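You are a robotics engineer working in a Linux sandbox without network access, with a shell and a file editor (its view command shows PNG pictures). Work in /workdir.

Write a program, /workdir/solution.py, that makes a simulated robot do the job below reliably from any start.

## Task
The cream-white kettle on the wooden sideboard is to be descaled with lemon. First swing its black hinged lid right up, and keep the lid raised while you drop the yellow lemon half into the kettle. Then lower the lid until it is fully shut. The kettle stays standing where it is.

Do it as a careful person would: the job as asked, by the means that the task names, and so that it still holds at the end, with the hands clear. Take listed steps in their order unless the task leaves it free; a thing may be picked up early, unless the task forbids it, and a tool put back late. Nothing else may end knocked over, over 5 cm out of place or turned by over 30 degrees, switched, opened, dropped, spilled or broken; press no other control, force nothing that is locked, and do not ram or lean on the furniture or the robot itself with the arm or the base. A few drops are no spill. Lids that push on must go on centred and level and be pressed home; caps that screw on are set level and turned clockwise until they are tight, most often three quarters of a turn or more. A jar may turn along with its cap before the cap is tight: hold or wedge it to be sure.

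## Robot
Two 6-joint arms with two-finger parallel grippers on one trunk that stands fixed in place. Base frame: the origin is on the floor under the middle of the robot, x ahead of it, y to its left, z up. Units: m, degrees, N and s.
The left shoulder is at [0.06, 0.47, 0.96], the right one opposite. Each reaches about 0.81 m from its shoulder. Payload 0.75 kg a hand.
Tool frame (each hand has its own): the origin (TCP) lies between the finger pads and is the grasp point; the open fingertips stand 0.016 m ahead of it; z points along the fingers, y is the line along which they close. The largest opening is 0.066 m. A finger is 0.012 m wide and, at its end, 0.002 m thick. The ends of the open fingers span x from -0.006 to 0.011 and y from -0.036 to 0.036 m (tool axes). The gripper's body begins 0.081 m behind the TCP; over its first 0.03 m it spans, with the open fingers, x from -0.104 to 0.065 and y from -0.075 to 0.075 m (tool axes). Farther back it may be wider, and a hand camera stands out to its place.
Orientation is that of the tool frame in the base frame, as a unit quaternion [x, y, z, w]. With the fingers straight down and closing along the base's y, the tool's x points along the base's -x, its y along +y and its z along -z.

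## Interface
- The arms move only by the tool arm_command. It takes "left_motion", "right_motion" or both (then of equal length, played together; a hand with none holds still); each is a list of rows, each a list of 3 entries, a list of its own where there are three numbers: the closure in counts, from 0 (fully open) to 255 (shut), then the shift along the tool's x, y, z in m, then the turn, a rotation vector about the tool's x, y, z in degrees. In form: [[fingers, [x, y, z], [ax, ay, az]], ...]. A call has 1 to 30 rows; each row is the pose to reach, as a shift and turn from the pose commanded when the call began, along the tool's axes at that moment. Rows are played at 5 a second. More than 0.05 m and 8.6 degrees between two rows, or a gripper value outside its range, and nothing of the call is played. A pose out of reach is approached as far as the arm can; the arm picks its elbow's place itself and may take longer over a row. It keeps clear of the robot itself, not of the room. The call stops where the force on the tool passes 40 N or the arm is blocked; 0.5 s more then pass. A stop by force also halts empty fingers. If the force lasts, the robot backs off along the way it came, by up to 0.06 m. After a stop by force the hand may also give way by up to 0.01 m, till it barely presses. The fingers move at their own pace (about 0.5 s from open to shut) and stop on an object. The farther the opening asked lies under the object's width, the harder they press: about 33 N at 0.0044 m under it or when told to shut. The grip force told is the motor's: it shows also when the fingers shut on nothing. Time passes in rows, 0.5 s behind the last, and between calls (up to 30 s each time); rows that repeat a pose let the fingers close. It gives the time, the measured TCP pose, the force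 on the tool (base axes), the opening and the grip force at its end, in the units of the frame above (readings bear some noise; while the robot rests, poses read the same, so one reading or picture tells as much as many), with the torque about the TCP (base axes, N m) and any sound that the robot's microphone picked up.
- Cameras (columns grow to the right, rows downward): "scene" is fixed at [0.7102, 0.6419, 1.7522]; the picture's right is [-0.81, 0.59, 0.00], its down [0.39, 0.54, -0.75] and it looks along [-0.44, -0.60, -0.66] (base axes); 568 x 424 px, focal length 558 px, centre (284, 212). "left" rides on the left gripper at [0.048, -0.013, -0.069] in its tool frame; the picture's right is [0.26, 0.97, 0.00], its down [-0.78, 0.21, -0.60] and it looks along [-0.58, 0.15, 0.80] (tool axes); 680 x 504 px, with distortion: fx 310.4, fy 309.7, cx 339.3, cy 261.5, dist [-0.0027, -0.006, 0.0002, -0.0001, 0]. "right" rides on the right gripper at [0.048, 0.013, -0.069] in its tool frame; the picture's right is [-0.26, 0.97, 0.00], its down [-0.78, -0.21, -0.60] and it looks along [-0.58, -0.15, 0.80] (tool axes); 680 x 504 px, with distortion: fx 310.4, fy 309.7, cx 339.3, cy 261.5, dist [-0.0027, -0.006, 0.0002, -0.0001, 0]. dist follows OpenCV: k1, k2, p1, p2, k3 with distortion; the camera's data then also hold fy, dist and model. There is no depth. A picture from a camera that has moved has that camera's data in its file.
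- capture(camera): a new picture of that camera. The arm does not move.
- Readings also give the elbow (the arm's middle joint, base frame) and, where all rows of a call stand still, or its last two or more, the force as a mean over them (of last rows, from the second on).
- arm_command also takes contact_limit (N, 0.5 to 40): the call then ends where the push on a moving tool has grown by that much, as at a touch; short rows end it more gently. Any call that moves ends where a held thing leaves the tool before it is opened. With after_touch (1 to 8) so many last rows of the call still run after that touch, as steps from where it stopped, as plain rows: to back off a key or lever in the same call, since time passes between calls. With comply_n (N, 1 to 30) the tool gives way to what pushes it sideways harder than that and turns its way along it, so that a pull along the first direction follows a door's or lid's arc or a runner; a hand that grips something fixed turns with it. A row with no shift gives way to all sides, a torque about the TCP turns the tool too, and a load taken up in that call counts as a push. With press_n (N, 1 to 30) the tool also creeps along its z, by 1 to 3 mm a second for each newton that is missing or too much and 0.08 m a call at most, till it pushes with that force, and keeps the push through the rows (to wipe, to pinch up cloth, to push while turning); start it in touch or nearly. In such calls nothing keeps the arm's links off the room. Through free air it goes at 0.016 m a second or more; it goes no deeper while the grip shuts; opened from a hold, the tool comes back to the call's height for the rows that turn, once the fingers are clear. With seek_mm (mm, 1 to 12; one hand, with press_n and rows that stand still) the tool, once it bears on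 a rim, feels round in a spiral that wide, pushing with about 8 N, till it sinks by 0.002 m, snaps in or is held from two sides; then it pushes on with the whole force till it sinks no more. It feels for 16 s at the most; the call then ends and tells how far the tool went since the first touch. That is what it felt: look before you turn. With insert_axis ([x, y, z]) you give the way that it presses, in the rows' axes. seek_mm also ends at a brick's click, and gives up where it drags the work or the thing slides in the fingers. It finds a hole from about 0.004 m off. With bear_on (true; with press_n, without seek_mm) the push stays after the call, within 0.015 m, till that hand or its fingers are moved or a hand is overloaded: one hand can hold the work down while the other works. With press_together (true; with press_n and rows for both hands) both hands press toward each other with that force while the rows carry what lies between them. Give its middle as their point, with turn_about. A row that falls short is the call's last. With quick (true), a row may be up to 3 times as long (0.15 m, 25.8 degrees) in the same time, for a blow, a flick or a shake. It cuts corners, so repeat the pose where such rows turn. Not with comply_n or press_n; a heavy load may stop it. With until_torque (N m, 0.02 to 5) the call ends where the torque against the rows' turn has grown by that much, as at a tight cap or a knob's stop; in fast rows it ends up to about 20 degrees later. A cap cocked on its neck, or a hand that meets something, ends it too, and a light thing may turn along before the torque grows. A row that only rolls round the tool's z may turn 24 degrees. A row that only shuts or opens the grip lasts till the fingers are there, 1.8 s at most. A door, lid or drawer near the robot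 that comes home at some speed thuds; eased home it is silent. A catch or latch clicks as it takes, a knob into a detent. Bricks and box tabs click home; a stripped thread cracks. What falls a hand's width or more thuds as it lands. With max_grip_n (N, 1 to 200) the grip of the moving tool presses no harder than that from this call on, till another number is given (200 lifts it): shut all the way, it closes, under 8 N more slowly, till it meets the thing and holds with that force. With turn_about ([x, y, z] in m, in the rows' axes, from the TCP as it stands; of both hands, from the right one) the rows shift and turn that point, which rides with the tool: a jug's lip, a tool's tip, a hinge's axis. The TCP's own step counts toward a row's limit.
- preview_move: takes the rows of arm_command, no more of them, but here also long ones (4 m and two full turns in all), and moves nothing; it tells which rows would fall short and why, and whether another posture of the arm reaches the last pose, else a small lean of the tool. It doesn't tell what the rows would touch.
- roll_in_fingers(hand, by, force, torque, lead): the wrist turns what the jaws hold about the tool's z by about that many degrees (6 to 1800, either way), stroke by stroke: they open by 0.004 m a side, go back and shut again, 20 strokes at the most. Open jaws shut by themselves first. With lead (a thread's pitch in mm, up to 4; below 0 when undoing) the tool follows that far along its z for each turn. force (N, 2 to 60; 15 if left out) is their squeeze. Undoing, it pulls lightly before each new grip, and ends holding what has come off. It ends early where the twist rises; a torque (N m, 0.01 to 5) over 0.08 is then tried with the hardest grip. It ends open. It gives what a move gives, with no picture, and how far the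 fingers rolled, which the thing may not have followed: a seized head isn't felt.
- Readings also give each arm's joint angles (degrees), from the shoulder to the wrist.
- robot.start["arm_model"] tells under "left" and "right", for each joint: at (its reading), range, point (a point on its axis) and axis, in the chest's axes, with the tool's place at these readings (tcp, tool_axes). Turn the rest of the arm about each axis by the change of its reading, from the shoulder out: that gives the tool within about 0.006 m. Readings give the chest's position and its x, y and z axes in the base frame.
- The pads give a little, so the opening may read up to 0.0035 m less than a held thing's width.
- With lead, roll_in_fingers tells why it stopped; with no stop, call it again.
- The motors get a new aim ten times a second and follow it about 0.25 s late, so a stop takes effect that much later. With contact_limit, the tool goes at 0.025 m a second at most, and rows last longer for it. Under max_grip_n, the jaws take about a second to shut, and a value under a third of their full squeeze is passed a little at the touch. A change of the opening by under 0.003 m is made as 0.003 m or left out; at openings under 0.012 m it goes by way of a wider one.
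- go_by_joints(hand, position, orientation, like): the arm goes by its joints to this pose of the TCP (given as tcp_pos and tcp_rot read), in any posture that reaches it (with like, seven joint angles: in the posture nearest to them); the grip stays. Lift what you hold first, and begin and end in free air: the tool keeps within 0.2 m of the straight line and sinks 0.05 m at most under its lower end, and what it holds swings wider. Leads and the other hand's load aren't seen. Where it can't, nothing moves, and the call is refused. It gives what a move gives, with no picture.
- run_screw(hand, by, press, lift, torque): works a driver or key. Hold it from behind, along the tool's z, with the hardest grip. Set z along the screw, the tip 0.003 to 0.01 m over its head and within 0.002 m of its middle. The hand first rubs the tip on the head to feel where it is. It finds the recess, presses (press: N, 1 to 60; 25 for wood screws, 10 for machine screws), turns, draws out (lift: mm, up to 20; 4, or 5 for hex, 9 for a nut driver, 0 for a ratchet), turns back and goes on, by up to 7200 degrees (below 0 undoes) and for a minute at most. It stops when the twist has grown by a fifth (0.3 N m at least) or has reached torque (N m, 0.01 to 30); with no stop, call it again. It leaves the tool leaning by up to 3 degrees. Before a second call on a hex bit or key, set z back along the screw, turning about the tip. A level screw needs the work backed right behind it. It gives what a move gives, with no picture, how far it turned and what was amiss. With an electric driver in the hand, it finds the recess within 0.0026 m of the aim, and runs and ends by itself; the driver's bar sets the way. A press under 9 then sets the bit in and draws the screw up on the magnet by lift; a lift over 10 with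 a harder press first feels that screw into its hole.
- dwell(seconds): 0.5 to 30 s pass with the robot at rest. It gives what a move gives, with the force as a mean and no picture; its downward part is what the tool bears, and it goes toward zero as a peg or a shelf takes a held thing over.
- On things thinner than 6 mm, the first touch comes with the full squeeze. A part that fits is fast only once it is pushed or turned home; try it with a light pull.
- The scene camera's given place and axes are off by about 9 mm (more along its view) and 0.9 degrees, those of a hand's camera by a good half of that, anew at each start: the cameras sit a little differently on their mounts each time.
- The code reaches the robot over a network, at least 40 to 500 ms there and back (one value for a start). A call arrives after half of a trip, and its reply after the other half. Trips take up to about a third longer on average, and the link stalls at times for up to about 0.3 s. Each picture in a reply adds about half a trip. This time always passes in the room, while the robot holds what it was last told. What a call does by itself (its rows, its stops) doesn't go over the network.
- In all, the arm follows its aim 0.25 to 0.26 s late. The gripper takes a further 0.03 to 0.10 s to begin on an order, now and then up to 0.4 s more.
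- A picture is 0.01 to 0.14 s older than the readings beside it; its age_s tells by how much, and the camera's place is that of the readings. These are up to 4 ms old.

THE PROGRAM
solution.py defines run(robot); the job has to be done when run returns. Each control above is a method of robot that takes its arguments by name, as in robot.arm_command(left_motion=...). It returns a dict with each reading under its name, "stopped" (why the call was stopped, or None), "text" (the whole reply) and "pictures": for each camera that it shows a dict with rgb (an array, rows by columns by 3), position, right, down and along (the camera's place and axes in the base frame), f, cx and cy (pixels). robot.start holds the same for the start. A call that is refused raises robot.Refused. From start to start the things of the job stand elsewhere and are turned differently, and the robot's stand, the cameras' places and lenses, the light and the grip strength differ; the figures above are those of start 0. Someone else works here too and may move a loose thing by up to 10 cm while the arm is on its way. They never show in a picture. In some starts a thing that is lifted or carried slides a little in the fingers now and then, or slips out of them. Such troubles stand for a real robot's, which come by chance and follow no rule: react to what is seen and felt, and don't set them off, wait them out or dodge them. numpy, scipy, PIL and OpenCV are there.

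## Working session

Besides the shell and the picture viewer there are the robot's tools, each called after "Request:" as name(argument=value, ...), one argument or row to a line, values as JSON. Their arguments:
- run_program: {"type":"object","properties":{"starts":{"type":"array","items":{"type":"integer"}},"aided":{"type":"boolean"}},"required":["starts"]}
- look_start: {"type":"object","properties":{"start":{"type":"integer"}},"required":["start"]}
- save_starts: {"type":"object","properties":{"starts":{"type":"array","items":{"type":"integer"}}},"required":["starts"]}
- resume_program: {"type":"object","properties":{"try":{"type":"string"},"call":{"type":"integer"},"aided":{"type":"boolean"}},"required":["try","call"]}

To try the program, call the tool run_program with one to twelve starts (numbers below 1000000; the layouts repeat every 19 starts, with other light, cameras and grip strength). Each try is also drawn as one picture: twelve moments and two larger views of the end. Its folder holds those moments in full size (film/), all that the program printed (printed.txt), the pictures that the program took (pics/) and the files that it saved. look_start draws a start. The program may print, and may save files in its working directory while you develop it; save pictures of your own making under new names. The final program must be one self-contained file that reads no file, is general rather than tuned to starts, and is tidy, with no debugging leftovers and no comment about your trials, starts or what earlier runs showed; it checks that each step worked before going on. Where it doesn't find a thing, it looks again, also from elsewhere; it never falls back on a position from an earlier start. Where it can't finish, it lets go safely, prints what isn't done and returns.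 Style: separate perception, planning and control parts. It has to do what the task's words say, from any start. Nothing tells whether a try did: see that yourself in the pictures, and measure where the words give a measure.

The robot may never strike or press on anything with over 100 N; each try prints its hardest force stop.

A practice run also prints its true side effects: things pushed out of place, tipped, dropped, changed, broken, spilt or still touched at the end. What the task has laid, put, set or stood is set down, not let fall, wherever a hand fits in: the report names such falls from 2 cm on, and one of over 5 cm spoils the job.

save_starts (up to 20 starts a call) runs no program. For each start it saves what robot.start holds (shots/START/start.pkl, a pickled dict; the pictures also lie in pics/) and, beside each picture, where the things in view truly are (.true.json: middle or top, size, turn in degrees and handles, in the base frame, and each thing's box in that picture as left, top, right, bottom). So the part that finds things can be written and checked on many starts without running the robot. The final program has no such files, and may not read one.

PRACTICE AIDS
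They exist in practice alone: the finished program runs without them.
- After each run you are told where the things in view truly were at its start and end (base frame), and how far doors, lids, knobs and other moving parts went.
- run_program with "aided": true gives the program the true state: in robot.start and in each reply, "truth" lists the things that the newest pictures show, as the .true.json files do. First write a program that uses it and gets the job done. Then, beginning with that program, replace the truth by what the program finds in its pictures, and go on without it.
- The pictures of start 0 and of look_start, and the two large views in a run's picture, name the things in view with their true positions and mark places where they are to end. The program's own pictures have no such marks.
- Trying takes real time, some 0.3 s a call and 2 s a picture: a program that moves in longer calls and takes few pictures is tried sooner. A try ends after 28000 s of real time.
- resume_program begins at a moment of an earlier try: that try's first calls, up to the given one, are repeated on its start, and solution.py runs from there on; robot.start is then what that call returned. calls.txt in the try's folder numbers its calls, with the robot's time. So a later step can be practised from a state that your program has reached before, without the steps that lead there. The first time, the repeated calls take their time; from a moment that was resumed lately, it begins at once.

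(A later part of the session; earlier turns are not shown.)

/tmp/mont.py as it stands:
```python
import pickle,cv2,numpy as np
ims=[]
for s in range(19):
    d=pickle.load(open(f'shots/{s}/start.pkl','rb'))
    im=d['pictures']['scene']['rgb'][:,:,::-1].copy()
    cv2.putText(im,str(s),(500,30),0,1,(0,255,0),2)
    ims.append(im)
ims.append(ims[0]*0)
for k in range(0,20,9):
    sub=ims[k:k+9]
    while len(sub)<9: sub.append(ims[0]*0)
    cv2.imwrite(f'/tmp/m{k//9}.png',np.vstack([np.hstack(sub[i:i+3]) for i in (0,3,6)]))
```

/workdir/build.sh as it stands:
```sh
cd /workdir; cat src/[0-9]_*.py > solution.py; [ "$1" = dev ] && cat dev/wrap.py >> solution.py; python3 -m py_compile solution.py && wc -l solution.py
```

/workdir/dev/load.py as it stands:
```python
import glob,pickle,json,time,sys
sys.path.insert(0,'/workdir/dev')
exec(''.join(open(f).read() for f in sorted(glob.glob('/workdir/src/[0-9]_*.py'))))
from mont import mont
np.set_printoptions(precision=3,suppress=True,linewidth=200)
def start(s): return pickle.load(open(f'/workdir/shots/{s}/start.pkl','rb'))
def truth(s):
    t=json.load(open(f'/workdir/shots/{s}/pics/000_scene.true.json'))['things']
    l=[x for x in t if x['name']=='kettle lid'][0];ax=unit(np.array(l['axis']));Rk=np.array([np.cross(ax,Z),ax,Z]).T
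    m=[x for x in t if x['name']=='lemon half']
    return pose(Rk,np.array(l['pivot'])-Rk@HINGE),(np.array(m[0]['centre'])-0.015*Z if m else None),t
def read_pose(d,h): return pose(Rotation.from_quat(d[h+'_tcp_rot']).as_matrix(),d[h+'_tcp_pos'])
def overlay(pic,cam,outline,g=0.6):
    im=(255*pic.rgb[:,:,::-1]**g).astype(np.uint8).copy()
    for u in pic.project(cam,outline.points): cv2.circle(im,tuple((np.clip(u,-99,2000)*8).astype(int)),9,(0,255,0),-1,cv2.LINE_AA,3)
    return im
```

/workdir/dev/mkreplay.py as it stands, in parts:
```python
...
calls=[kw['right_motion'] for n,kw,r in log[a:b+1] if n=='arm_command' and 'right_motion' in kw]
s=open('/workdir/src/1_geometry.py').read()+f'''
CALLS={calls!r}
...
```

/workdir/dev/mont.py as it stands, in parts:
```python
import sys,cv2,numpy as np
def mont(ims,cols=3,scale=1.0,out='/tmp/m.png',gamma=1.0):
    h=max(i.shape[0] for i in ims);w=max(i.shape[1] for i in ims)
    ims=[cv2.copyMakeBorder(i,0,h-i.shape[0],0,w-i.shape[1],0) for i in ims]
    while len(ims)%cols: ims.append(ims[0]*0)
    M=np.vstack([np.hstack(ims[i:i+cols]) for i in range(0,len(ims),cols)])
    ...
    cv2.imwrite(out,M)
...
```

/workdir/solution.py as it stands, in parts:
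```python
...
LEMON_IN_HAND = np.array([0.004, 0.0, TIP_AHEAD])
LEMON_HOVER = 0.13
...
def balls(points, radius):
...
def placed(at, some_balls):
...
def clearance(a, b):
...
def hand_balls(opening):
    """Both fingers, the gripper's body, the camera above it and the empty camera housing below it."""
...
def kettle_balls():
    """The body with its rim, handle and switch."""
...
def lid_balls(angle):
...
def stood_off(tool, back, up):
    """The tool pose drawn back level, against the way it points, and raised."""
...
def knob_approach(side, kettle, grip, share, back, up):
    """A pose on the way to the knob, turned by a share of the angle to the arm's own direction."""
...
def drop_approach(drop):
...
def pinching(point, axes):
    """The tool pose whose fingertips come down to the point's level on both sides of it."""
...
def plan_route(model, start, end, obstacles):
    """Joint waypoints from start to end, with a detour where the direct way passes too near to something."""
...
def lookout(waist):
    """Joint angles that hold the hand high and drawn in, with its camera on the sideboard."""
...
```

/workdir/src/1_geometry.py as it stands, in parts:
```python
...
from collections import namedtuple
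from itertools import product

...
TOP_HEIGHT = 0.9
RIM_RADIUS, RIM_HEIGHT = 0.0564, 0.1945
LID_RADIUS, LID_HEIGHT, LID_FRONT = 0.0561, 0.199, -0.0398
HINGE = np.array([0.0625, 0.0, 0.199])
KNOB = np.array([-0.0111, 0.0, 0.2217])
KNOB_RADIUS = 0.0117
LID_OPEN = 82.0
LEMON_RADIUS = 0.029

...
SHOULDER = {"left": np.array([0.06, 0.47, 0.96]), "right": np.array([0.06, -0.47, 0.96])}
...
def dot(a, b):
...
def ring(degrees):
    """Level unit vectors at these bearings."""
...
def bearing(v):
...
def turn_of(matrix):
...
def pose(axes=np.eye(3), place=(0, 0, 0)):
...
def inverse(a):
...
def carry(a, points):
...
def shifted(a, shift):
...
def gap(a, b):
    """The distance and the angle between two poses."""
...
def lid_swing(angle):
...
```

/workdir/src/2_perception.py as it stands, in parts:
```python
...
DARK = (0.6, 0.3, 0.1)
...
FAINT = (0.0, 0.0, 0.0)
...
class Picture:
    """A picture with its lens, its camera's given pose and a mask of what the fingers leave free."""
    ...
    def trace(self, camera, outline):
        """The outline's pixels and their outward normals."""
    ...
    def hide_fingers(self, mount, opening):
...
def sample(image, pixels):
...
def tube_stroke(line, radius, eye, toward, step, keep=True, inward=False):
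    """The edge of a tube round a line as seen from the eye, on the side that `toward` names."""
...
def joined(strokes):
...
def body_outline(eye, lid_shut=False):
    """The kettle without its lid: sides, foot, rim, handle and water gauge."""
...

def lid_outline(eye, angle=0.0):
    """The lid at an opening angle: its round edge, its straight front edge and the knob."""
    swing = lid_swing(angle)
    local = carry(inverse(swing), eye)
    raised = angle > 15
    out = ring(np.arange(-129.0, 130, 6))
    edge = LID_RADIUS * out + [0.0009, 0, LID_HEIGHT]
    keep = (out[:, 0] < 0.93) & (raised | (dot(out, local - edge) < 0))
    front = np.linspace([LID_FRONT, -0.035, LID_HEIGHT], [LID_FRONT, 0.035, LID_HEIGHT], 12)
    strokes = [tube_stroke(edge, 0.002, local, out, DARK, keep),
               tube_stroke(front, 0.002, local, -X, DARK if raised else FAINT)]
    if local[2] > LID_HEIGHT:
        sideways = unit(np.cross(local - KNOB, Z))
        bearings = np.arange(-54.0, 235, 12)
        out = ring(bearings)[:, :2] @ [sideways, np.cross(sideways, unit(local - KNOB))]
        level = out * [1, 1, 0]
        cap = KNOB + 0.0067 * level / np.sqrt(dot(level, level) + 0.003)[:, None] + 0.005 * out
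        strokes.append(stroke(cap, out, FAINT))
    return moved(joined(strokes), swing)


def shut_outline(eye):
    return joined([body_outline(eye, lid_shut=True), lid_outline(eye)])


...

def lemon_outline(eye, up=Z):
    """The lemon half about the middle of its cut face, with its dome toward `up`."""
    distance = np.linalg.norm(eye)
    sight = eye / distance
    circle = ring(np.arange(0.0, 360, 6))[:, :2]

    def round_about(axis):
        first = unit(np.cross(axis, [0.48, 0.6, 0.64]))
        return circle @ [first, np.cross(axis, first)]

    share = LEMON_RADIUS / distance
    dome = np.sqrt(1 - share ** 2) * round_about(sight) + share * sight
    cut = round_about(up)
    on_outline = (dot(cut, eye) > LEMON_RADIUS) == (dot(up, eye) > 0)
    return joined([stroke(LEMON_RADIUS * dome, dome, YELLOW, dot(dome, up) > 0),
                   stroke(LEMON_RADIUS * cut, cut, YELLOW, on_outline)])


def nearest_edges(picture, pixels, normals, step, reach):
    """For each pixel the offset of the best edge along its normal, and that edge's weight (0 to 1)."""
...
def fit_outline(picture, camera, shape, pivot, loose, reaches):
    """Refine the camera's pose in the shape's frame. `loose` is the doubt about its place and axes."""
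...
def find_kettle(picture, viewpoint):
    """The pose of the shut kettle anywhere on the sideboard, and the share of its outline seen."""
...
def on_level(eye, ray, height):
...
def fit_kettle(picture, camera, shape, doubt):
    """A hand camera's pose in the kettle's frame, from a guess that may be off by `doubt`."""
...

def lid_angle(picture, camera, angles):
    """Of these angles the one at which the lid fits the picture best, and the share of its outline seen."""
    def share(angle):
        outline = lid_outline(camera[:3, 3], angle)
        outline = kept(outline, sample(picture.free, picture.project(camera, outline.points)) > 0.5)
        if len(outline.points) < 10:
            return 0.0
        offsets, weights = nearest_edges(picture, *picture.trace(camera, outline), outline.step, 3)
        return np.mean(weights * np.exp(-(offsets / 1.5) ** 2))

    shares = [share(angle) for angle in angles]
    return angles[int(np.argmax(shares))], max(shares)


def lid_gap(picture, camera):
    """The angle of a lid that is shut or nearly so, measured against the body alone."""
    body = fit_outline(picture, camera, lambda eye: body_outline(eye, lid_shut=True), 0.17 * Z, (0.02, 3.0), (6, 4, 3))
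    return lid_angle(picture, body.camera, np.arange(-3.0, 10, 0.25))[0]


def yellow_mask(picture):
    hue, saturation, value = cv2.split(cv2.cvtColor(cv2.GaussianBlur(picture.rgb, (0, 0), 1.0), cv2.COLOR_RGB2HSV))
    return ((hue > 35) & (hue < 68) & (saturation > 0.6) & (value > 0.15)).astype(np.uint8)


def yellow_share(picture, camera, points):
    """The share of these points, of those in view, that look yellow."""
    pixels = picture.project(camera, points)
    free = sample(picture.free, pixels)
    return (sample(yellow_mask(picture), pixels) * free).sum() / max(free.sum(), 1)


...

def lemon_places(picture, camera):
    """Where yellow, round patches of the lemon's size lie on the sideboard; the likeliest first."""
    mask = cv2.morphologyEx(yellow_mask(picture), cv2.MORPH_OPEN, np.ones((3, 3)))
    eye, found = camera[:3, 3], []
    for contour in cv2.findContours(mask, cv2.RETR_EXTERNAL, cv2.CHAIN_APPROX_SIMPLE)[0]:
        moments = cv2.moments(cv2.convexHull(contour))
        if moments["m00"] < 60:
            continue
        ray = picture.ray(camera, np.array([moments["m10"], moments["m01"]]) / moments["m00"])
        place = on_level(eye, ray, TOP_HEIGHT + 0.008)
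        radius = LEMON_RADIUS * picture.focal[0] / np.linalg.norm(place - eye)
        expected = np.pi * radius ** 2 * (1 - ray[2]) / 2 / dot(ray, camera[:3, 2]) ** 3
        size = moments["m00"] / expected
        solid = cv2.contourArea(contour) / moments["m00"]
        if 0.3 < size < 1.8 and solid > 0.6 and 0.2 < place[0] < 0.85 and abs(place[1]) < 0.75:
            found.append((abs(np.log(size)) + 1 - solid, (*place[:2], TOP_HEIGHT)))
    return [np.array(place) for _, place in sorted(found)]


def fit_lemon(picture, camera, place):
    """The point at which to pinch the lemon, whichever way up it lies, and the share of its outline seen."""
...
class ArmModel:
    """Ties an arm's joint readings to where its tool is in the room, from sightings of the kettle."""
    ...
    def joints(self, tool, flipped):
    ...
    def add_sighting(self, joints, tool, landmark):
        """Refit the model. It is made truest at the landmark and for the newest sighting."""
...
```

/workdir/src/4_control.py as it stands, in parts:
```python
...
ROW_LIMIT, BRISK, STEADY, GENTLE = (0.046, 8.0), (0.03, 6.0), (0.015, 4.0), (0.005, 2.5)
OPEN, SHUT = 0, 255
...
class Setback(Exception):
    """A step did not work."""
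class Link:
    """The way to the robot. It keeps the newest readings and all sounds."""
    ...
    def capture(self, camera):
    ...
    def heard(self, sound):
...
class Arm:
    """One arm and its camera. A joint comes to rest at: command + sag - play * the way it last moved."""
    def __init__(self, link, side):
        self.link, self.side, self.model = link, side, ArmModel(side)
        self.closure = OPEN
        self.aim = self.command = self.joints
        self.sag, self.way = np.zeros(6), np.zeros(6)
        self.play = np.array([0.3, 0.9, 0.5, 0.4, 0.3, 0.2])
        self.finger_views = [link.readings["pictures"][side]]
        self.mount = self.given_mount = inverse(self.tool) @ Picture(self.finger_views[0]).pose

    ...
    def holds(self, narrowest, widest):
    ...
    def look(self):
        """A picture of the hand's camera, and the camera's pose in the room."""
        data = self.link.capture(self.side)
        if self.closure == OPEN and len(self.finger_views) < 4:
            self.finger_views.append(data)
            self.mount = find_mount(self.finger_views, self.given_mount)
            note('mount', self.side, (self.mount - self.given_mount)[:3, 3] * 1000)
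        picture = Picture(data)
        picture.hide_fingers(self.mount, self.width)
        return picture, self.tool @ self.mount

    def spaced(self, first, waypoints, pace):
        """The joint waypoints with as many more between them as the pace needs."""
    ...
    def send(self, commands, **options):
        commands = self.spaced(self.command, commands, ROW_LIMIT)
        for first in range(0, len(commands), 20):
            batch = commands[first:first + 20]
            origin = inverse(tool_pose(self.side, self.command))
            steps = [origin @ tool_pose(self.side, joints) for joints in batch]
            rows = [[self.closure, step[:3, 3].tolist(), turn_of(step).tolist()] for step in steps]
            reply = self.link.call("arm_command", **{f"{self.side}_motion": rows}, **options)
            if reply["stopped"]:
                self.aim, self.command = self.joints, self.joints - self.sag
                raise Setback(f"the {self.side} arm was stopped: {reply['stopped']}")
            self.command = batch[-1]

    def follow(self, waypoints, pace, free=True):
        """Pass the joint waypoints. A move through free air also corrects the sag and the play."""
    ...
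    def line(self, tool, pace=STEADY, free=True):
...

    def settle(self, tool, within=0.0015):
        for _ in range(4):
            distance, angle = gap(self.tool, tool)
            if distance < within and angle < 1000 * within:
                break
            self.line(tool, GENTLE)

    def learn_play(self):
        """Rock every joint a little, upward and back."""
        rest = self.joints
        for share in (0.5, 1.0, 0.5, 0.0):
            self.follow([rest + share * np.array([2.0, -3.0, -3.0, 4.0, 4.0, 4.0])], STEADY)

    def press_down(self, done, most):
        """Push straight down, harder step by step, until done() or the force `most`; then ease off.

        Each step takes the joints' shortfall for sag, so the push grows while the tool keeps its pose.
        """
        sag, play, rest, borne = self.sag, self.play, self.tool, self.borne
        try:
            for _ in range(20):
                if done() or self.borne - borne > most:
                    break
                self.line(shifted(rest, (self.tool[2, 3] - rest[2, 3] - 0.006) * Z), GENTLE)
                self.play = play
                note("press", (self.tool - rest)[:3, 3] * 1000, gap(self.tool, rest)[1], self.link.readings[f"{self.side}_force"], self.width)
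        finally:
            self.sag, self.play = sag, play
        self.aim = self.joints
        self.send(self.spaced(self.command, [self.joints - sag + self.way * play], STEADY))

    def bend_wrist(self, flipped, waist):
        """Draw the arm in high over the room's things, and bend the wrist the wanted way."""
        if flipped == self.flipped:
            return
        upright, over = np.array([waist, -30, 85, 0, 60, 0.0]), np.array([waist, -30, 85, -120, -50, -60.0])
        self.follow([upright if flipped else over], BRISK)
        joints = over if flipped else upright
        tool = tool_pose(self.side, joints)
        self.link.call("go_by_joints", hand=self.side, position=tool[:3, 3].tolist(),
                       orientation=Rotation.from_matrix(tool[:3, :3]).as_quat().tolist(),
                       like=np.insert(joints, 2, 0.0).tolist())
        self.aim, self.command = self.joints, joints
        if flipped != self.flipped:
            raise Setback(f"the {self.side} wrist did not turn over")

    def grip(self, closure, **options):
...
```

```bash
cd /workdir && python3 - <<'E'
p='src/4_control.py';s=open(p).read()
s=s.replace("""                self.aim, self.command = self.joints, self.joints - self.sag
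""","""                self.aim = self.command = self.joints
""")
old=s[s.index('    def settle'):s.index('    def learn_play')]
new='''    def ease_to(self, tool, via, within):
        """Come to a pose from `via`, and again till it is met: the friction acts alike each time. Gives the miss."""
        for attempt in range(4):
            if attempt:
                self.line(via, GENTLE, free=False)
            self.line(tool, GENTLE)
            miss, twist = gap(self.tool, tool)
            note("ease", (self.tool - tool)[:3, 3] * 1000, twist)
            if miss < within and twist < 1000 * within:
                break
        return miss

'''
s=s.replace(old,new)
old=s[s.index('    def press_down'):s.index('    def bend_wrist')]
new='''    def strain_toward(self, goal, done, most):
        """Step toward the pose goal() till done(), with a force that may grow up to `most`; then ease off.

        Each step takes the joints' shortfall for sag, so the force grows only while the tool is held back.
        """
        sag, play, borne = self.sag, self.play, self.borne
        try:
            for k in range(20):
                if done() or abs(self.borne - borne) > most:
                    break
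                self.line(goal(), GENTLE)
                self.play = play
        finally:
            self.sag, self.play = sag, play
        note("strain", k, self.borne - borne, self.width, self.link.sounds)
        self.aim = self.joints
        self.send(self.spaced(self.command, [self.joints - sag + self.way * play], STEADY))

    def back_out(self):
        """Leave a tight place by the poses that were noted on the way in."""
        while self.way_out:
            self.line(self.way_out[-1])
            self.way_out.pop()

    def parked(self):
        """Joint angles that hold the hand high and drawn in, with the wrist left as it is."""
        return np.r_[lookout(25.0)[:3], self.joints[3:]]

'''
s=s.replace(old,new)
s=s.replace("""        self.finger_views = [""","""        self.way_out = []
        self.finger_views = [""")
s=s.replace("""            note('mount', self.side, (self.mount - self.given_mount)[:3, 3] * 1000)
""","")
s=s.replace("""        picture.hide_fingers(self.mount, self.width)
""","""        picture.hide_fingers(self.mount, self.width)
        if self.closure == SHUT:
            picture.free *= 1 - cv2.dilate(yellow_mask(picture), np.ones((15, 15)))
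""")
open(p,'w').write(s)

p='src/2_perception.py';s=open(p).read()
old=s[s.index('def shut_outline'):s.index('def lemon_outline')]
new='''def shut_outline(eye, angle=0.0):
    return joined([body_outline(eye, lid_shut=True), lid_outline(eye, angle)])


def ajar_outline(eye):
    return shut_outline(eye, LID_AJAR)


'''
s=s.replace(old,new)
old=s[s.index('def lid_outline'):s.index('    if local[2] > LID_HEIGHT')]
new='''def lid_outline(eye, angle):
    """A lid that is shut or nearly so: its far edge, its straight front edge and the knob."""
    swing = lid_swing(angle)
    local = carry(inverse(swing), eye)
    out = ring(np.arange(-129.0, 130, 6))
    edge = LID_RADIUS * out + [0.0009, 0, LID_HEIGHT]
    front = np.linspace([LID_FRONT, -0.035, LID_HEIGHT], [LID_FRONT, 0.035, LID_HEIGHT], 12)
    strokes = [tube_stroke(edge, 0.002, local, out, DARK, (out[:, 0] < 0.93) & (dot(out, local - edge) < 0)),
               tube_stroke(front, 0.002, local, -X, FAINT)]
'''
s=s.replace(old,new)
old=s[s.index('def lid_angle'):s.index('def yellow_mask')]
new='''def lid_gap(picture, camera):
    """The angle of a lid that is shut or nearly so, measured against the body alone."""
    camera = fit_outline(picture, camera, lambda eye: body_outline(eye, True), 0.17 * Z, (0.02, 3.0), (6, 4, 3)).camera

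    def on_edges(angle):
        outline = lid_outline(camera[:3, 3], angle)
        pixels, normals = picture.trace(camera, outline)
        offsets, weights = nearest_edges(picture, pixels, normals, outline.step, 3)
        return np.mean(sample(picture.free, pixels) * weights * np.exp(-(offsets / 1.5) ** 2))

    return max(np.arange(-3.0, 10, 0.25), key=on_edges)


'''
s=s.replace(old,new)
old=s[s.index('def yellow_share'):s.index('def lemon_places')]
s=s.replace(old,'')
open(p,'w').write(s)

p='src/1_geometry.py';s=open(p).read()
s=s.replace("LID_OPEN = 82.0\n","LID_AJAR, LID_OPEN = 2.9, 82.0  # Ajar, the lid rests on its catch.\n")
s=s.replace("from itertools import product","from itertools import islice, product")
open(p,'w').write(s)
E
cat > src/5_task.py <<'E'
# ----------------------------------------------------------------------------------------------
# The job
# ----------------------------------------------------------------------------------------------

# Poses on the way to the knob, each as (share of the turn, back, up).
FAR_FROM_KNOB, NEAR_KNOB, OVER_KNOB = (0.5, 0.09, 0.09), (0.25, 0.005, 0.045), (0.06, 0.0, 0.017)
KNOB_WIDTHS, LEMON_WIDTHS = (0.016, 0.028), (0.02, 0.062)
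LEMON_SQUEEZE = 14
MOST_SETBACKS = 10


def note(*a):
    print(*[np.round(x, 3 if np.abs(x).max() < 1 else 1).tolist() if isinstance(x, (np.ndarray, float)) else x for x in a])


class Job:
    def __init__(self, robot):
        self.link = Link(robot)
        self.arms = {side: Arm(self.link, side) for side in SHOULDER}
        self.lid_arm, self.lemon_arm = self.arms["right"], self.arms["left"]
        self.kettle = self.knob_grip = self.lemon = self.lemon_grip = self.shut_gap = None
        self.kettle_searches = 0
        self.lid_at = 0.0
        self.kettle_located = self.catch_free = self.lid_up = self.over_mouth = self.lemon_in = False
        self.lid_shut = True

    # Finding things

    def views(self, arms):
        """The scene camera's picture, then those of these hands from several places."""
        picture = Picture(self.link.capture("scene"))
        yield picture, picture.pose
        for waist, arm in product((50.0, 25.0, 70.0), arms):
            arm.bend_wrist(False, 50.0)
            arm.follow([lookout(waist)], BRISK)
            yield arm.look()

    def free_arms(self):
        return [arm for arm in (self.lemon_arm, self.lid_arm) if arm.closure == OPEN]

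    def locate_kettle(self):
        """Find the kettle. Every third search passes over the scene camera, in case it misleads."""
        self.kettle_searches += 1
        for picture, camera in islice(self.views(self.free_arms()), int(self.kettle_searches % 3 == 0), None):
            kettle, support = find_kettle(picture, camera)
            note("kettle", kettle[:2, 3], bearing(kettle[:, 0]), support)
            if support > 0.6:
                break
        else:
            raise Setback("the kettle was not found")
        if self.kettle is None or np.max(np.divide(gap(kettle, self.kettle), (0.015, 8.0))) > 1:
            self.kettle = kettle
            for arm in self.arms.values():
                arm.model = ArmModel(arm.side)
        self.kettle_located = True

    def lemons_seen(self, picture, camera):
        """Pinch points of what looks like the lemon on the sideboard, the likeliest first."""
        eye, body = camera[:3, 3], placed(self.kettle, kettle_balls())
        fits = [fit_lemon(picture, camera, place) for place in lemon_places(picture, camera)[:4]
                if clearance(balls(np.linspace(eye, place, 100), 0.0), body) > -0.005]
        note("lemons", *[np.r_[point, 0.99 * support] for point, support in fits])
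        return [point for point, support in sorted(fits, key=lambda fit: -fit[1]) if support > 0.45]

    def locate_lemon(self):
        """Find the lemon. One that left the hand over the mouth and does not lie outside is in the kettle."""
        for picture, camera in islice(self.views(self.free_arms()), 2 if self.over_mouth else None):
            for self.lemon in self.lemons_seen(picture, camera):
                if self.over_mouth:
                    self.over_mouth = False
                    raise Setback("the lemon fell beside the kettle")
                return
        if not self.over_mouth:
            raise Setback("the lemon was not found")
        self.lemon_in = True

    def sight_kettle(self, arm, shape, doubt, least=0.45):
        """Correct the arm's model by a look at the kettle. Gives the picture and its camera in the kettle's frame."""
        picture, camera = arm.look()
        fit = fit_kettle(picture, inverse(self.kettle) @ camera, shape, doubt)
        seen = self.kettle @ fit.camera @ inverse(arm.mount)
        note("sight", arm.side, round(fit.support, 2), fit.count, (seen - arm.tool)[:3, 3] * 1000, gap(seen, arm.tool)[1])
        if fit.support < least or fit.count < 25:
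            raise Setback(f"the {arm.side} camera does not show the kettle as expected")
        arm.model.add_sighting(arm.joints, seen, carry(self.kettle, KNOB))
        return picture, fit.camera

    def sight_lemon(self):
        """Correct the lemon's place by a look from above. Gives how far off it was."""
        for point in self.lemons_seen(*self.lemon_arm.look()):
            off, self.lemon = np.linalg.norm(point - self.lemon), point
            return off
        raise Setback("the lemon is not where it was seen")

    # The lid

    def holds_knob(self):
        return self.lid_arm.holds(*KNOB_WIDTHS)

    def check_knob(self):
        if not self.holds_knob():
            raise Setback("the knob is not in the fingers")

    def toward_knob(self, stage):
        return knob_approach(self.lid_arm.side, self.kettle, self.knob_grip, *stage)

    def on_arc(self, angle):
        return self.kettle @ lid_swing(angle) @ self.knob_grip

    def held_lid_angle(self):
        lever = carry(inverse(self.kettle) @ self.lid_arm.tool @ inverse(self.knob_grip), KNOB) - HINGE
        rest = KNOB - HINGE
        return np.degrees(np.arctan2(lever[2], -lever[0]) - np.arctan2(rest[2], -rest[0]))

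    def plan_knob_grip(self, wrist_ways):
        self.knob_grip, flipped = plan_knob_grip(self.lid_arm.model, self.kettle, wrist_ways)
        if self.knob_grip is None:
            raise Setback("the lid is out of reach")
        return flipped

    def take_knob(self):
        arm = self.lid_arm
        flipped = self.plan_knob_grip((False, True))
        arm.bend_wrist(flipped, 50.0)
        arm.swing(self.toward_knob(FAR_FROM_KNOB))
        arm.learn_play()
        view = self.sight_kettle(arm, shut_outline, 0.04, least=0.55)
        if self.lid_shut:
            self.shut_gap = lid_gap(*view)
        self.plan_knob_grip((flipped,))
        note("grip", bearing(self.knob_grip[:, 2]), np.degrees(np.arcsin(-self.knob_grip[2, 2])), flipped, arm.play, self.shut_gap)
        arm.way_out = [self.toward_knob(FAR_FROM_KNOB), self.toward_knob(NEAR_KNOB)]
        arm.line(self.toward_knob(NEAR_KNOB))
        self.sight_kettle(arm, shut_outline, 0.01)
        self.close_on_knob(shut_outline, 0.0)

    def close_on_knob(self, shape, angle):
        arm = self.lid_arm
        arm.line(self.toward_knob(OVER_KNOB), GENTLE)
        self.sight_kettle(arm, shape, 0.01)
        arm.way_out = [self.toward_knob(FAR_FROM_KNOB), self.toward_knob(NEAR_KNOB)]
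        if arm.ease_to(self.on_arc(angle), self.toward_knob(OVER_KNOB), 0.0013) > 0.004:
            raise Setback("the fingers do not get down to the knob")
        self.lid_at = angle
        arm.grip(SHUT)
        note("knob", arm.width, (arm.tool - self.on_arc(angle))[:3, 3] * 1000)
        self.check_knob()

    def follow_arc(self, goal):
        arm = self.lid_arm
        angles = np.linspace(self.lid_at, goal, int(abs(goal - self.lid_at) / 2.4) + 2)[1:]
        try:
            arm.follow([arm.model.joints(self.on_arc(angle), arm.flipped) for angle in angles], GENTLE, free=False)
        except Setback:
            self.lid_at = self.held_lid_angle()
            raise
        self.lid_at = goal
        off = inverse(self.on_arc(self.held_lid_angle())) @ arm.tool
        note("lid", goal, round(self.held_lid_angle(), 1), arm.width, (off[:3, 3] * 1000).round(1), turn_of(off).round(1), round(np.linalg.norm(self.link.readings[f"{arm.side}_force"])))

    def swing_lid(self, goal):
        for angle in np.linspace(self.lid_at, goal, int(abs(goal - self.lid_at) / 21) + 2)[1:]:
            self.follow_arc(angle)
            self.check_knob()
            if abs(self.held_lid_angle() - angle) > 12:
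                self.catch_free = False
                raise Setback("the lid does not follow the hand")

    def work_catch(self, lead, done):
        """Pull or press the lid past its catch, keeping the hand on the arc."""
        try:
            self.lid_arm.strain_toward(lambda: self.on_arc(self.held_lid_angle() + lead),
                                       lambda: done() or not self.holds_knob(), 28.0)
        finally:
            self.lid_at = self.held_lid_angle()
            note("catch", self.lid_at)

    def free_catch(self):
        """Pull the lid off its catch and rest it there. The pull twists the knob in the pads, so it is gripped anew."""
        self.take_knob()
        self.lid_shut = False
        self.work_catch(4.0, lambda: self.held_lid_angle() > LID_AJAR + 3.5)
        self.check_knob()
        if self.lid_at < LID_AJAR + 1:
            raise Setback("the lid does not come off its catch")
        self.follow_arc(LID_AJAR + 1.5)
        self.lid_arm.grip(OPEN)
        self.close_on_knob(ajar_outline, LID_AJAR)
        self.catch_free = True

    def raise_lid(self):
        self.swing_lid(LID_OPEN)
        for _ in range(3):
            missing = LID_OPEN - self.held_lid_angle()
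            if missing < 1.0 or self.lid_at > LID_OPEN + 5:
                break
            self.swing_lid(self.lid_at + min(missing + 0.5, 4))
        if self.held_lid_angle() < LID_OPEN - 8:
            self.catch_free = False
            raise Setback("the lid does not go right up")
        self.lid_up = True

    def leave_knob(self):
        """Open the fingers and rise. A raised lid is first brought down with them."""
        arm = self.lid_arm
        self.catch_free = self.lid_up = False
        if not self.holds_knob() and arm.closure == SHUT:
            arm.grip(OPEN)
        if self.lid_at > 12:
            self.follow_arc(LID_AJAR + 2 if self.holds_knob() else 12.0)
        if arm.closure == SHUT:
            arm.grip(OPEN)
        self.lid_at = 0.0
        arm.back_out()

    def shut_lid(self):
        """Lower the lid and press it till its catch clicks."""
        self.lid_up = False
        self.link.sounds.clear()
        if self.holds_knob():
            self.swing_lid(LID_AJAR)
        else:
            self.take_knob()
        self.work_catch(-4.0, lambda: self.link.heard("click"))
        self.leave_knob()
        ajar = lid_gap(*self.sight_kettle(self.lid_arm, shut_outline, 0.01)) - self.shut_gap
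        note("ajar", ajar, self.link.sounds)
        if ajar > (5.0 if self.link.heard("click") else 1.0):
            raise Setback("the lid is not fully shut")
        self.lid_shut = True

    # The lemon

    def holds_lemon(self):
        return self.lemon_arm.holds(*LEMON_WIDTHS)

    def check_lemon(self):
        if not self.holds_lemon():
            raise Setback("the lemon is not in the fingers")

    def obstacles(self):
        """What the hand that brings the lemon keeps away from."""
        other = placed(self.lid_arm.tool, hand_balls(self.lid_arm.width)) + [0, 0, 0, 0.02]
        return np.vstack([placed(self.kettle, np.vstack([kettle_balls(), lid_balls(self.lid_at)])), other])

    def travel(self, tool, pace=BRISK):
        arm = self.lemon_arm
        arm.follow(plan_route(arm.model, arm.joints, arm.model.joints(tool, False), self.obstacles()), pace)

    def plan_lemon_grip(self):
        self.lemon_grip = plan_lemon_grip(self.lemon_arm.model, self.lemon, self.kettle, self.obstacles())

    def plan_drop(self):
        return plan_drop(self.lemon_arm.model, self.kettle, self.obstacles(), self.lemon_grip)

    def sight_mouth(self):
        """Look into the open kettle with the hand that is to bring the lemon."""
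        arm = self.lemon_arm
        if not self.holds_lemon():
            self.plan_lemon_grip()
        for back, up in ((0.1, 0.07), (0.14, 0.1), (0.05, 0.11)):
            self.travel(stood_off(self.plan_drop(), back, up))
            try:
                self.sight_kettle(arm, body_outline, 0.04, least=0.5)
            except Setback:
                continue
            arm.learn_play()
            return
        self.catch_free = False
        raise Setback("the kettle's mouth is not where it was expected")

    def take_lemon(self):
        arm = self.lemon_arm
        for _ in range(3):
            self.plan_lemon_grip()
            self.travel(shifted(self.lemon_grip, LEMON_HOVER * Z))
            if self.sight_lemon() < 0.035:
                break
        self.plan_lemon_grip()
        axes = self.lemon_grip[:3, :3]
        arm.way_out = [shifted(self.lemon_grip, LEMON_HOVER * Z)]
        for height in (0.07, 0.035):
            above = shifted(pinching(self.lemon, axes), height * Z)
            arm.line(above)
            if self.sight_lemon() > 0.015:
                raise Setback("the lemon has moved")
        self.lemon_grip = pinching(self.lemon, axes)
        if arm.ease_to(self.lemon_grip, above, 0.0035) > 0.01:
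            raise Setback("the fingers do not get down to the sideboard")
        arm.grip(SHUT, max_grip_n=LEMON_SQUEEZE)
        note("lemon width", arm.width)
        self.check_lemon()
        arm.line(shifted(self.lemon_grip, 0.02 * Z), GENTLE)
        self.check_lemon()
        arm.back_out()
        self.check_lemon()

    def drop_lemon(self):
        arm = self.lemon_arm
        drop = self.plan_drop()
        self.travel(drop_approach(drop), STEADY)
        self.check_lemon()
        self.check_knob()
        arm.way_out = [stood_off(drop, 0.1, 0.05)]
        try:
            if arm.ease_to(drop, drop_approach(drop), 0.006) > 0.012:
                raise Setback("the hand does not get to the mouth")
            self.check_lemon()
            self.check_knob()
            note("lemon width", arm.width)
            arm.grip(OPEN)
        finally:
            from_axis = carry(inverse(self.kettle) @ arm.tool, LEMON_IN_HAND)[:2]
            self.over_mouth = not self.holds_lemon() and np.linalg.norm(from_axis) < RIM_RADIUS
        note("dropped", self.link.sounds)
        self.withdraw_lemon_arm()

    def withdraw_lemon_arm(self):
        arm = self.lemon_arm
        if not self.holds_lemon():
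            self.lemon = None
            if arm.closure == SHUT:
                arm.grip(OPEN)
        arm.back_out()
        arm.follow([arm.parked()], STEADY if self.holds_lemon() else BRISK)

    def put_lemon_back(self):
        arm = self.lemon_arm
        if self.holds_lemon():
            arm.way_out = [shifted(self.lemon_grip, LEMON_HOVER * Z)]
            self.travel(arm.way_out[0], STEADY)
            arm.line(shifted(self.lemon_grip, 0.02 * Z))
            arm.line(shifted(self.lemon_grip, 0.002 * Z), GENTLE)
            arm.grip(OPEN)
            self.withdraw_lemon_arm()

    # The order of things

    def share_out_work(self):
        """The hand on the lemon's side of the kettle brings the lemon, the other one works the lid."""
        sides = ("right", "left") if self.lemon[1] > self.kettle[1, 3] - 0.05 else ("left", "right")
        self.lid_arm, self.lemon_arm = (self.arms[side] for side in sides)

    def open_lid(self):
        if self.knob_grip is None:
            self.share_out_work()
        if not self.catch_free:
            self.free_catch()
        self.raise_lid()

    def withdraw_lid_arm(self):
        self.leave_knob()
        self.lid_arm.follow([self.lid_arm.parked()], BRISK)

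    def recover(self):
        """Draw back whichever hand is not holding the lid as it should; what is not held is sought anew."""
        self.withdraw_lemon_arm()
        if not (self.holds_knob() and self.catch_free):
            self.withdraw_lid_arm()
            self.kettle_located = False

    def next_step(self):
        if not self.kettle_located:
            return self.locate_kettle
        if self.lemon_in:
            return None if self.lid_shut else self.shut_lid
        if self.lemon is None:
            return self.locate_lemon
        if not self.lid_up:
            return self.open_lid
        if not self.lemon_arm.model.sightings:
            return self.sight_mouth
        return self.drop_lemon if self.holds_lemon() else self.take_lemon

    def work(self):
        setbacks, step = 0, self.next_step()
        while step and setbacks < MOST_SETBACKS:
            try:
                step()
                step = self.next_step()
            except Setback as setback:
                print(f"Setback: {setback}.")
                setbacks, step = setbacks + 1, self.recover

    def finish(self):
        """Leave everything at rest with the hands clear, and tell what is not done."""
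        steps = [self.withdraw_lid_arm]
        if not (self.lemon_in and self.lid_shut):
            lid_steps = [self.shut_lid] if self.holds_knob() else []
            steps = [self.withdraw_lemon_arm, self.put_lemon_back] + lid_steps + steps
        for step in steps:
            try:
                step()
            except Setback as setback:
                print(f"Setback: {setback}.")
        if not self.lemon_in:
            print("Not done: the lemon is not in the kettle.")
        if not self.lid_shut:
            print("Not done: the lid is not fully shut.")


def run(robot):
    job = Job(robot)
    try:
        job.work()
    finally:
        job.finish()
E
sh build.sh dev; python3 -m pyflakes solution.py 2>&1 | head
```

```text
1442 solution.py
python3.13: No module named pyflakes
```

```bash
cd /workdir && python3 - <<'E'
p='src/5_task.py';s=open(p).read()
s=s.replace("catch_free","lid_in_hand")
s=s.replace("""        if self.holds_knob():
            self.swing_lid(LID_AJAR)
""","""        if self.lid_in_hand:
            self.check_knob()
            self.swing_lid(LID_AJAR)
""")
s=s.replace("[self.shut_lid] if self.holds_knob() else []","[self.shut_lid] if self.lid_in_hand else []")
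open(p,'w').write(s)
E
cd dev; cat > tl2.py <<'E'
from load import *
for s in range(19):
    K,L,t=truth(s);p=Picture(start(s)['pictures']['scene']);body=placed(K,kettle_balls());out=[]
    for place in lemon_places(p,p.pose):
        pt,sup=fit_lemon(p,p.pose,place);out.append((place.round(3)[:2].tolist(),pt.round(3).tolist(),round(sup,2),round(clearance(balls(np.linspace(p.pose[:3,3],place,100),0.),body),3)))
    print(s,L,out)
E
python3 tl2.py | sed 's/np.float64//g'
```

```text
0 [0.433 0.156 0.9  ] [([0.428, 0.165], [0.418, 0.141, 0.865], (0.81), (0.107))]
1 [0.365 0.123 0.9  ] [([0.353, 0.123], [0.354, 0.128, 0.897], (0.97), (0.048))]
2 [0.429 0.116 0.9  ] [([0.417, 0.121], [0.423, 0.13, 0.895], (0.93), (0.091))]
3 [0.373 0.294 0.9  ] [([0.377, 0.289], [0.38, 0.319, 0.868], (1.0), (0.017))]
4 [0.343 0.139 0.9  ] [([0.335, 0.152], [0.339, 0.141, 0.893], (0.87), (0.134))]
5 [0.39  0.203 0.9  ] [([0.402, 0.2], [0.408, 0.193, 0.897], (0.92), (0.116))]
6 [0.436 0.308 0.9  ] [([0.424, 0.273], [0.434, 0.295, 0.881], (0.78), (0.059))]
7 [0.427 0.239 0.9  ] [([0.403, 0.25], [0.44, 0.236, 0.864], (0.88), (0.113))]
8 [0.358 0.229 0.9  ] [([0.364, 0.222], [0.365, 0.224, 0.902], (0.8), (0.033))]
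9 [0.416 0.22  0.9  ] [([0.437, 0.222], [0.435, 0.219, 0.906], (0.93), (0.085))]
10 [0.438 0.265 0.9  ] [([0.445, 0.272], [0.445, 0.261, 0.883], (0.92), (0.131))]
11 [0.439 0.195 0.9  ] [([0.431, 0.201], [0.434, 0.197, 0.899], (0.93), (0.135))]
12 [0.342 0.318 0.9  ] [([0.321, 0.319], [0.337, 0.316, 0.883], (0.9), (0.16))]
13 [0.386 0.211 0.9  ] [([0.398, 0.23], [0.403, 0.241, 0.893], (0.87), (0.043))]
14 [0.361 0.325 0.9  ] [([0.336, 0.321], [0.361, 0.313, 0.866], (0.85), (0.175))]
15 [0.354 0.193 0.9  ] [([0.352, 0.19], [0.348, 0.172, 0.877], (0.93), (0.097))]
16 [0.416 0.28  0.9  ] [([0.381, 0.299], [0.404, 0.291, 0.874], (0.95), (0.23))]
17 [0.443 0.239 0.9  ] [([0.43, 0.237], [0.433, 0.223, 0.879], (1.0), (0.133))]
18 [0.33  0.171 0.9  ] [([0.32, 0.18], [0.311, 0.2, 0.865], (0.53), (0.013))]
```

```bash
cd /workdir && python3 - <<'E'
p='src/5_task.py';s=open(p).read()
s=s.replace("""            for self.lemon in self.lemons_seen(picture, camera):
                if self.over_mouth:
""","""            for point in self.lemons_seen(picture, camera):
                self.lemon = on_level(camera[:3, 3], point - camera[:3, 3], TOP_HEIGHT)
                if self.over_mouth:
""")
open(p,'w').write(s)
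E
sh build.sh dev
```

```text
1444 solution.py
```

Request:
run_program(
  starts=[1,17],
)

```text
start 1: the program ran to its end; ended at 407 s after 220 calls; force stops 5, the hardest at 40 N; side effects: kettle was pushed out of place; picture: runs/012_start1/film.png
truly, at the start (base frame, m): kettle lid middle [0.433, -0.056, 1.099], turned to -0.0 degrees (shut 0.0, open 82.0); lemon half middle [0.365, 0.123, 0.915], turned -21.0 degrees; kettle middle [0.461, -0.057, 0.998], turned 0.0 degrees; tea cup middle [0.4, 0.443, 0.944], turned 0.0 degrees; capsule knob middle [0.51, -0.46, 1.02], turned to -0.0 degrees (shut 0.0, open 360.0); toy capsule middle [0.563, -0.451, 1.182], turned -1.0 degrees; toy capsule middle [0.562, -0.514, 1.182], turned 2.0 degrees; toy capsule middle [0.562, -0.39, 1.182], turned 0.0 degrees; tea cup middle [0.4, 0.323, 0.944], turned 5.0 degrees; toy capsule middle [0.562, -0.327, 1.182], turned 7.0 degrees; beer ticket key middle [0.436, -0.755, 1.17], slid to -0.0 (shut 0.0, open 0.004); tea cup middle [0.51, 0.373, 0.944], turned 0.0 degrees; toy capsule middle [0.621, -0.513, 1.182], turned 3.0 degrees; toy capsule middle [0.62, -0.39, 1.182], turned -4.0 degrees; brass token middle [0.38, -0.26, 0.905], turned -160.0 degrees; green tea bottle cap middle [0.64, 0.52, 1.111], turned -90.0 degrees
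truly, at the end (base frame, m): kettle lid middle [0.369, -0.099, 1.105], turned to -0.0 degrees (shut 0.0, open 82.0); lemon half middle [0.365, 0.123, 0.915], turned -21.0 degrees; kettle middle [0.396, -0.11, 1.004], turned -3.0 degrees; kettle switch middle [0.414, -0.215, 0.938], turned to 0.0 degrees (shut 0.0, open 14.0); brass token middle [0.385, -0.202, 0.905], turned -96.0 degrees; brass token middle [0.382, -0.242, 0.905], turned 69.0 degrees; token tray middle [0.382, -0.242, 0.906], turned -4.0 degrees; toy capsule middle [0.562, -0.327, 1.182], turned 7.0 degrees; toy capsule middle [0.622, -0.326, 1.182], turned -1.0 degrees; kettle base middle [0.641, -0.078, 0.911], turned -91.0 degrees; teapot lid middle [0.62, 0.17, 1.029], turned -90.0 degrees; toy capsule middle [0.62, -0.39, 1.182], turned -4.0 degrees; toy capsule middle [0.679, -0.326, 1.182], turned -5.0 degrees; green tea bottle cap middle [0.64, 0.52, 1.111], turned -90.0 degrees; tea cup middle [0.4, 0.443, 0.944], turned 0.0 degrees; toy capsule middle [0.563, -0.451, 1.182], turned -1.0 degrees
truly, parts that move: kettle lid turns from 0 (shut) to 82 (open) degrees: -0 at the start, -0 to 0.2 on the way, -0 at the end; capsule knob turns from 0 (shut) to 360 (open) degrees: -0 at the start, -0 to -0 on the way, -0 at the end; beer ticket key slides from 0 (shut) to 4 (open) mm: -0 at the start, -0 to -0 on the way, -0 at the end; candle drawer slides from 0 (shut) to 320 (open) mm: 0 at the start, 0 to 0 on the way, 0 at the end; kettle switch turns from 0 (shut) to 14 (open) degrees: -0 at the start, -0 to -0 on the way, 0 at the end; guest stick drawer slides from 0 (shut) to 320 (open) mm: 0 at the start, 0 to 0 on the way, 0 at the end
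: the right camera does not show the kettle as expected.
kettle [0.393, -0.067] 4.0 0.661
lemons [0.358, 0.146, 0.874, 0.627]
sight right 0.73 72 [-31.9, 16.2, -9.8] 4.4
grip 56.0 6.0 True [0.052, 0.665, 0.487, 0.3, 0.0, 0.0] 0.25
sight right 0.76 83 [0.8, 2.7, 6.7] 2.3
sight right 0.7 69 [0.609, 0.238, 0.414] 0.715
ease [-0.345, 0.197, 0.085] 0.492
knob 0.023 [0.324, 0.181, 0.054]
strain 7 -23.2 0.022 []
catch 6.5
lid 4.4 4.3 0.022 [0.5, -1.9, 0.2] [0.6, -0.0, 1.3] 10
sight right 0.89 62 [13.0, 5.7, 4.7] 4.5
ease [0.714, 0.18, -0.568] 0.297
knob 0.022 [-1.3, 0.3, 0.1]
lid 22.7 18.6 0.021 [1.0, -2.5, 1.4] [1.0, -2.8, 1.7] 18
Setback: the right arm was stopped: stopped in row 6 (right hand): the held thing left the tool; the commanded pose is now the measured one.
lid 12.0 18.0 0.066 [0.9, -4.8, -4.6] [-0.2, 4.4, -5.2] 16
kettle [0.41, -0.057] 6.0 0.92
lemons [0.354, 0.125, 0.901, 0.957]
sight right 0.81 89 [-2.3, 31.9, -9.5] 7.2
grip 50.0 6.0 True [0.052, 0.665, 0.587, 0.0, 0.1, 0.5] 0.25
sight right 0.74 84 [2.5, 0.9, 7.6] 2.5
sight right 0.8 82 [1.1, -0.6, 0.6] 1.1
ease [1.1, -0.2, 0.7] 0.313
knob 0.023 [0.494, 0.284, -0.977]
strain 8 -20.5 0.022 []
catch 7.0
lid 4.4 4.9 0.022 [0.9, -3.9, -0.1] [0.4, 0.4, 0.1] 8
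sight right 0.71 49 [17.4, 5.0, 5.7] 2.4
ease [-0.4, 0.9, 1.7] 0.369
ease [-0.9, -1.1, 2.8] 0.623
ease [0.561, 0.499, 0.502] 0.2
knob 0.022 [-1.4, 2.0, -1.3]
lid 22.7 17.1 0.021 [0.3, 0.9, 2.2] [0.4, -4.8, 4.7] 18
lid 42.4 38.4 0.021 [-2.0, 9.0, 4.3] [-1.4, -4.0, 3.1] 21
lid 62.2 63.3 0.02 [-4.4, 15.3, 8.3] [-2.9, -0.1, 0.4] 29
Setback: the right arm was stopped: stopped in row 10 (right hand): the force on the tool passed its limit at 40 N (the readings are from after the stop); the commanded pose is now the measured one.
lemons [0.355, 0.131, 0.893, 0.94]
Setback: the right arm was stopped: stopped in row 6 (right hand): the force on the tool passed its limit at 40 N (the readings are from after the stop); the commanded pose is now the measured one.
lemons [0.355, 0.131, 0.893, 0.957]
lid 82.0 90.9 0.018 [-4.8, 13.3, 9.8] [-2.9, 5.7, -3.8] 35
sight left 0.27 35 [-33.1, 40.0, -11.3] 1.2
sight left 0.32 42 [0.6, 29.1, -22.6] 1.3
sight left 0.36 46 [-19.8, 24.3, -49.4] 6.2
Setback: the kettle's mouth is not where it was expected.
Setback: the right arm was stopped: stopped in row 12 (right hand): the held thing left the tool; the commanded pose is now the measured one.
Not done: the lemon is not in the kettle.
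Not done: the lid is not fully shut.

start 17: the program ran to its end; ended at 248 s after 140 calls; force stops 2, the hardest at 40 N; side effects: none; picture: runs/012_start17/film.png
truly, at the start (base frame, m): kettle lid middle [0.486, 0.031, 1.099], turned to -0.0 degrees (shut 0.0, open 82.0); lemon half middle [0.443, 0.239, 0.915], turned 54.0 degrees; kettle middle [0.477, 0.004, 0.998], turned -109.0 degrees; tea cup middle [0.45, 0.434, 0.944], turned 5.0 degrees; tea cup middle [0.45, 0.554, 0.944], turned 0.0 degrees; capsule knob middle [0.56, -0.51, 1.02], turned to -0.0 degrees (shut 0.0, open 360.0); toy capsule middle [0.612, -0.44, 1.182], turned 0.0 degrees; toy capsule middle [0.613, -0.501, 1.182], turned -1.0 degrees; brass token middle [0.43, -0.31, 0.905], turned -160.0 degrees; toy capsule middle [0.612, -0.377, 1.182], turned 7.0 degrees; toy capsule middle [0.612, -0.564, 1.182], turned 2.0 degrees; tea cup middle [0.56, 0.484, 0.944], turned 0.0 degrees; brass token middle [0.43, -0.27, 0.905], turned 73.0 degrees; token tray middle [0.43, -0.27, 0.906], turned 0.0 degrees; brass token middle [0.43, -0.23, 0.905], turned -92.0 degrees; toy capsule middle [0.67, -0.44, 1.182], turned -4.0 degrees
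truly, at the end (base frame, m): kettle lid middle [0.484, 0.031, 1.099], turned to -0.0 degrees (shut 0.0, open 82.0); kettle middle [0.475, 0.005, 0.998], turned -107.0 degrees; tea cup middle [0.45, 0.434, 0.944], turned 5.0 degrees; toy capsule middle [0.613, -0.501, 1.182], turned -1.0 degrees; toy capsule middle [0.612, -0.44, 1.182], turned 0.0 degrees; toy capsule middle [0.612, -0.564, 1.182], turned 2.0 degrees; toy capsule middle [0.612, -0.377, 1.182], turned 7.0 degrees
truly, parts that move: kettle lid turns from 0 (shut) to 82 (open) degrees: -0 at the start, -0 to 80 on the way, -0 at the end; capsule knob turns from 0 (shut) to 360 (open) degrees: -0 at the start, -0 to -0 on the way, -0 at the end; kettle switch turns from 0 (shut) to 14 (open) degrees: -0 at the start, -0 to -0 on the way, 0 at the end; guest stick drawer slides from 0 (shut) to 320 (open) mm: 0 at the start, 0 to 0 on the way, 0 at the end; candle drawer slides from 0 (shut) to 320 (open) mm: 0 at the start, 0 to 0 on the way, 0 at the end
t 0.69 99 [-7.1, -11.0, -3.7] 4.4
grip 114.0 12.0 False [0.2, 1.1, 0.5, 0.3, 0.2, 0.2] 2.0
sight right 0.78 58 [-1.2, -2.6, -0.5] 2.4
sight right 0.7 39 [0.323, 0.335, -0.019] 1.2
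ease [0.221, 0.888, 0.009] 0.329
knob 0.02 [0.3, 0.8, -1.1]
catch -0.39
Setback: the right arm was stopped: stopped in row 3 (right hand): the force on the tool passed its limit at 40 N (the readings are from after the stop); the commanded pose is now the measured one.
kettle [0.476, 0.03] -108.4 0.915
lemons [0.433, 0.223, 0.881, 0.973]
sight right 0.79 66 [2.3, -1.4, 2.4] 0.677
grip 114.0 10.0 False [0.2, 1.0, 0.4, 0.0, 0.2, 0.6] 2.0
sight right 0.69 49 [-0.9, -1.4, 0.3] 1.5
sight right 0.69 40 [1.0, 0.6, -0.7] 0.736
ease [0.1, 0.1, 3.6] 0.569
ease [0.2, 0.8, -3.4] 0.695
ease [0.2, -1.2, 0.8] 0.189
ease [-0.393, 0.217, 0.941] 0.532
knob 0.021 [-0.1, 0.0, 1.0]
catch 6.4
Setback: the right arm was stopped: stopped in row 3 (right hand): the force on the tool passed its limit at 40 N (the readings are from after the stop); the commanded pose is now the measured one.
kettle [0.486, 0.049] -107.9 0.85
lemons [0.434, 0.22, 0.875, 0.957]
sight right 0.77 50 [7.0, 2.0, -7.2] 5.7
grip 116.0 10.0 False [0.165, 0.978, 0.539, 0.1, 0.3, 0.174] 2.0
sight right 0.69 61 [-5.0, -0.9, 1.7] 2.8
sight right 0.76 45 [0.264, 0.575, -0.095] 1.2
ease [-0.13, 0.024, -0.944] 0.154
knob 0.021 [0.0, 0.2, -2.5]
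strain 5 -1.3 0.021 []
catch 8.6
lid 4.4 2.3 0.02 [-0.2, 0.1, -0.6] [0.3, 0.7, 1.6] 29
sight right 0.7 39 [0.2, -1.8, 3.1] 3.0
ease [-0.4, -1.6, 1.0] 0.456
ease [-1.2, -0.6, 5.4] 0.451
ease [0.1, 0.8, -2.8] 0.331
ease [0.9, -0.8, 2.2] 0.306
knob 0.021 [-0.0, -0.1, 1.7]
lid 22.7 22.4 0.021 [0.0, -0.0, 0.1] [0.1, 0.3, -0.6] 26
lid 42.4 42.6 0.021 [-0.2, -0.2, -0.7] [0.1, -0.0, -0.5] 26
lid 62.2 62.5 0.021 [-0.3, 0.1, -0.9] [-0.0, -0.3, -0.3] 23
lid 82.0 82.3 0.021 [-0.2, 0.1, -0.6] [-0.3, -0.4, -0.4] 6
sight left 0.7 98 [6.9, 19.9, 6.4] 2.5
lemons [0.45, 0.26, 0.896, 0.94]
lemons [0.451, 0.258, 0.901, 0.908]
lemons [0.451, 0.258, 0.903, 0.772]
ease [-0.358, -0.801, 0.707] 0.237
lemon width 0.054
ease [1.0, -0.1, -1.1] 0.276
lemon width 0.053
dropped ['thud']
lemons
lemons
lid 62.2 63.4 0.021 [-0.0, -0.2, -0.4] [-0.3, -0.4, -0.7] 8
lid 42.4 43.7 0.021 [0.3, -1.2, -0.2] [-0.1, -0.4, -0.7] 21
lid 22.7 24.1 0.021 [0.3, -1.0, -0.2] [0.1, -0.6, -1.5] 20
lid 2.9 4.7 0.021 [0.2, -1.2, -0.5] [0.3, -0.6, -1.2] 22
strain 2 2.9 0.02 ['click']
catch 1.1
sight right 0.77 125 [1.0, 2.2, 3.0] 2.5
ajar -0.5 ['click']
```

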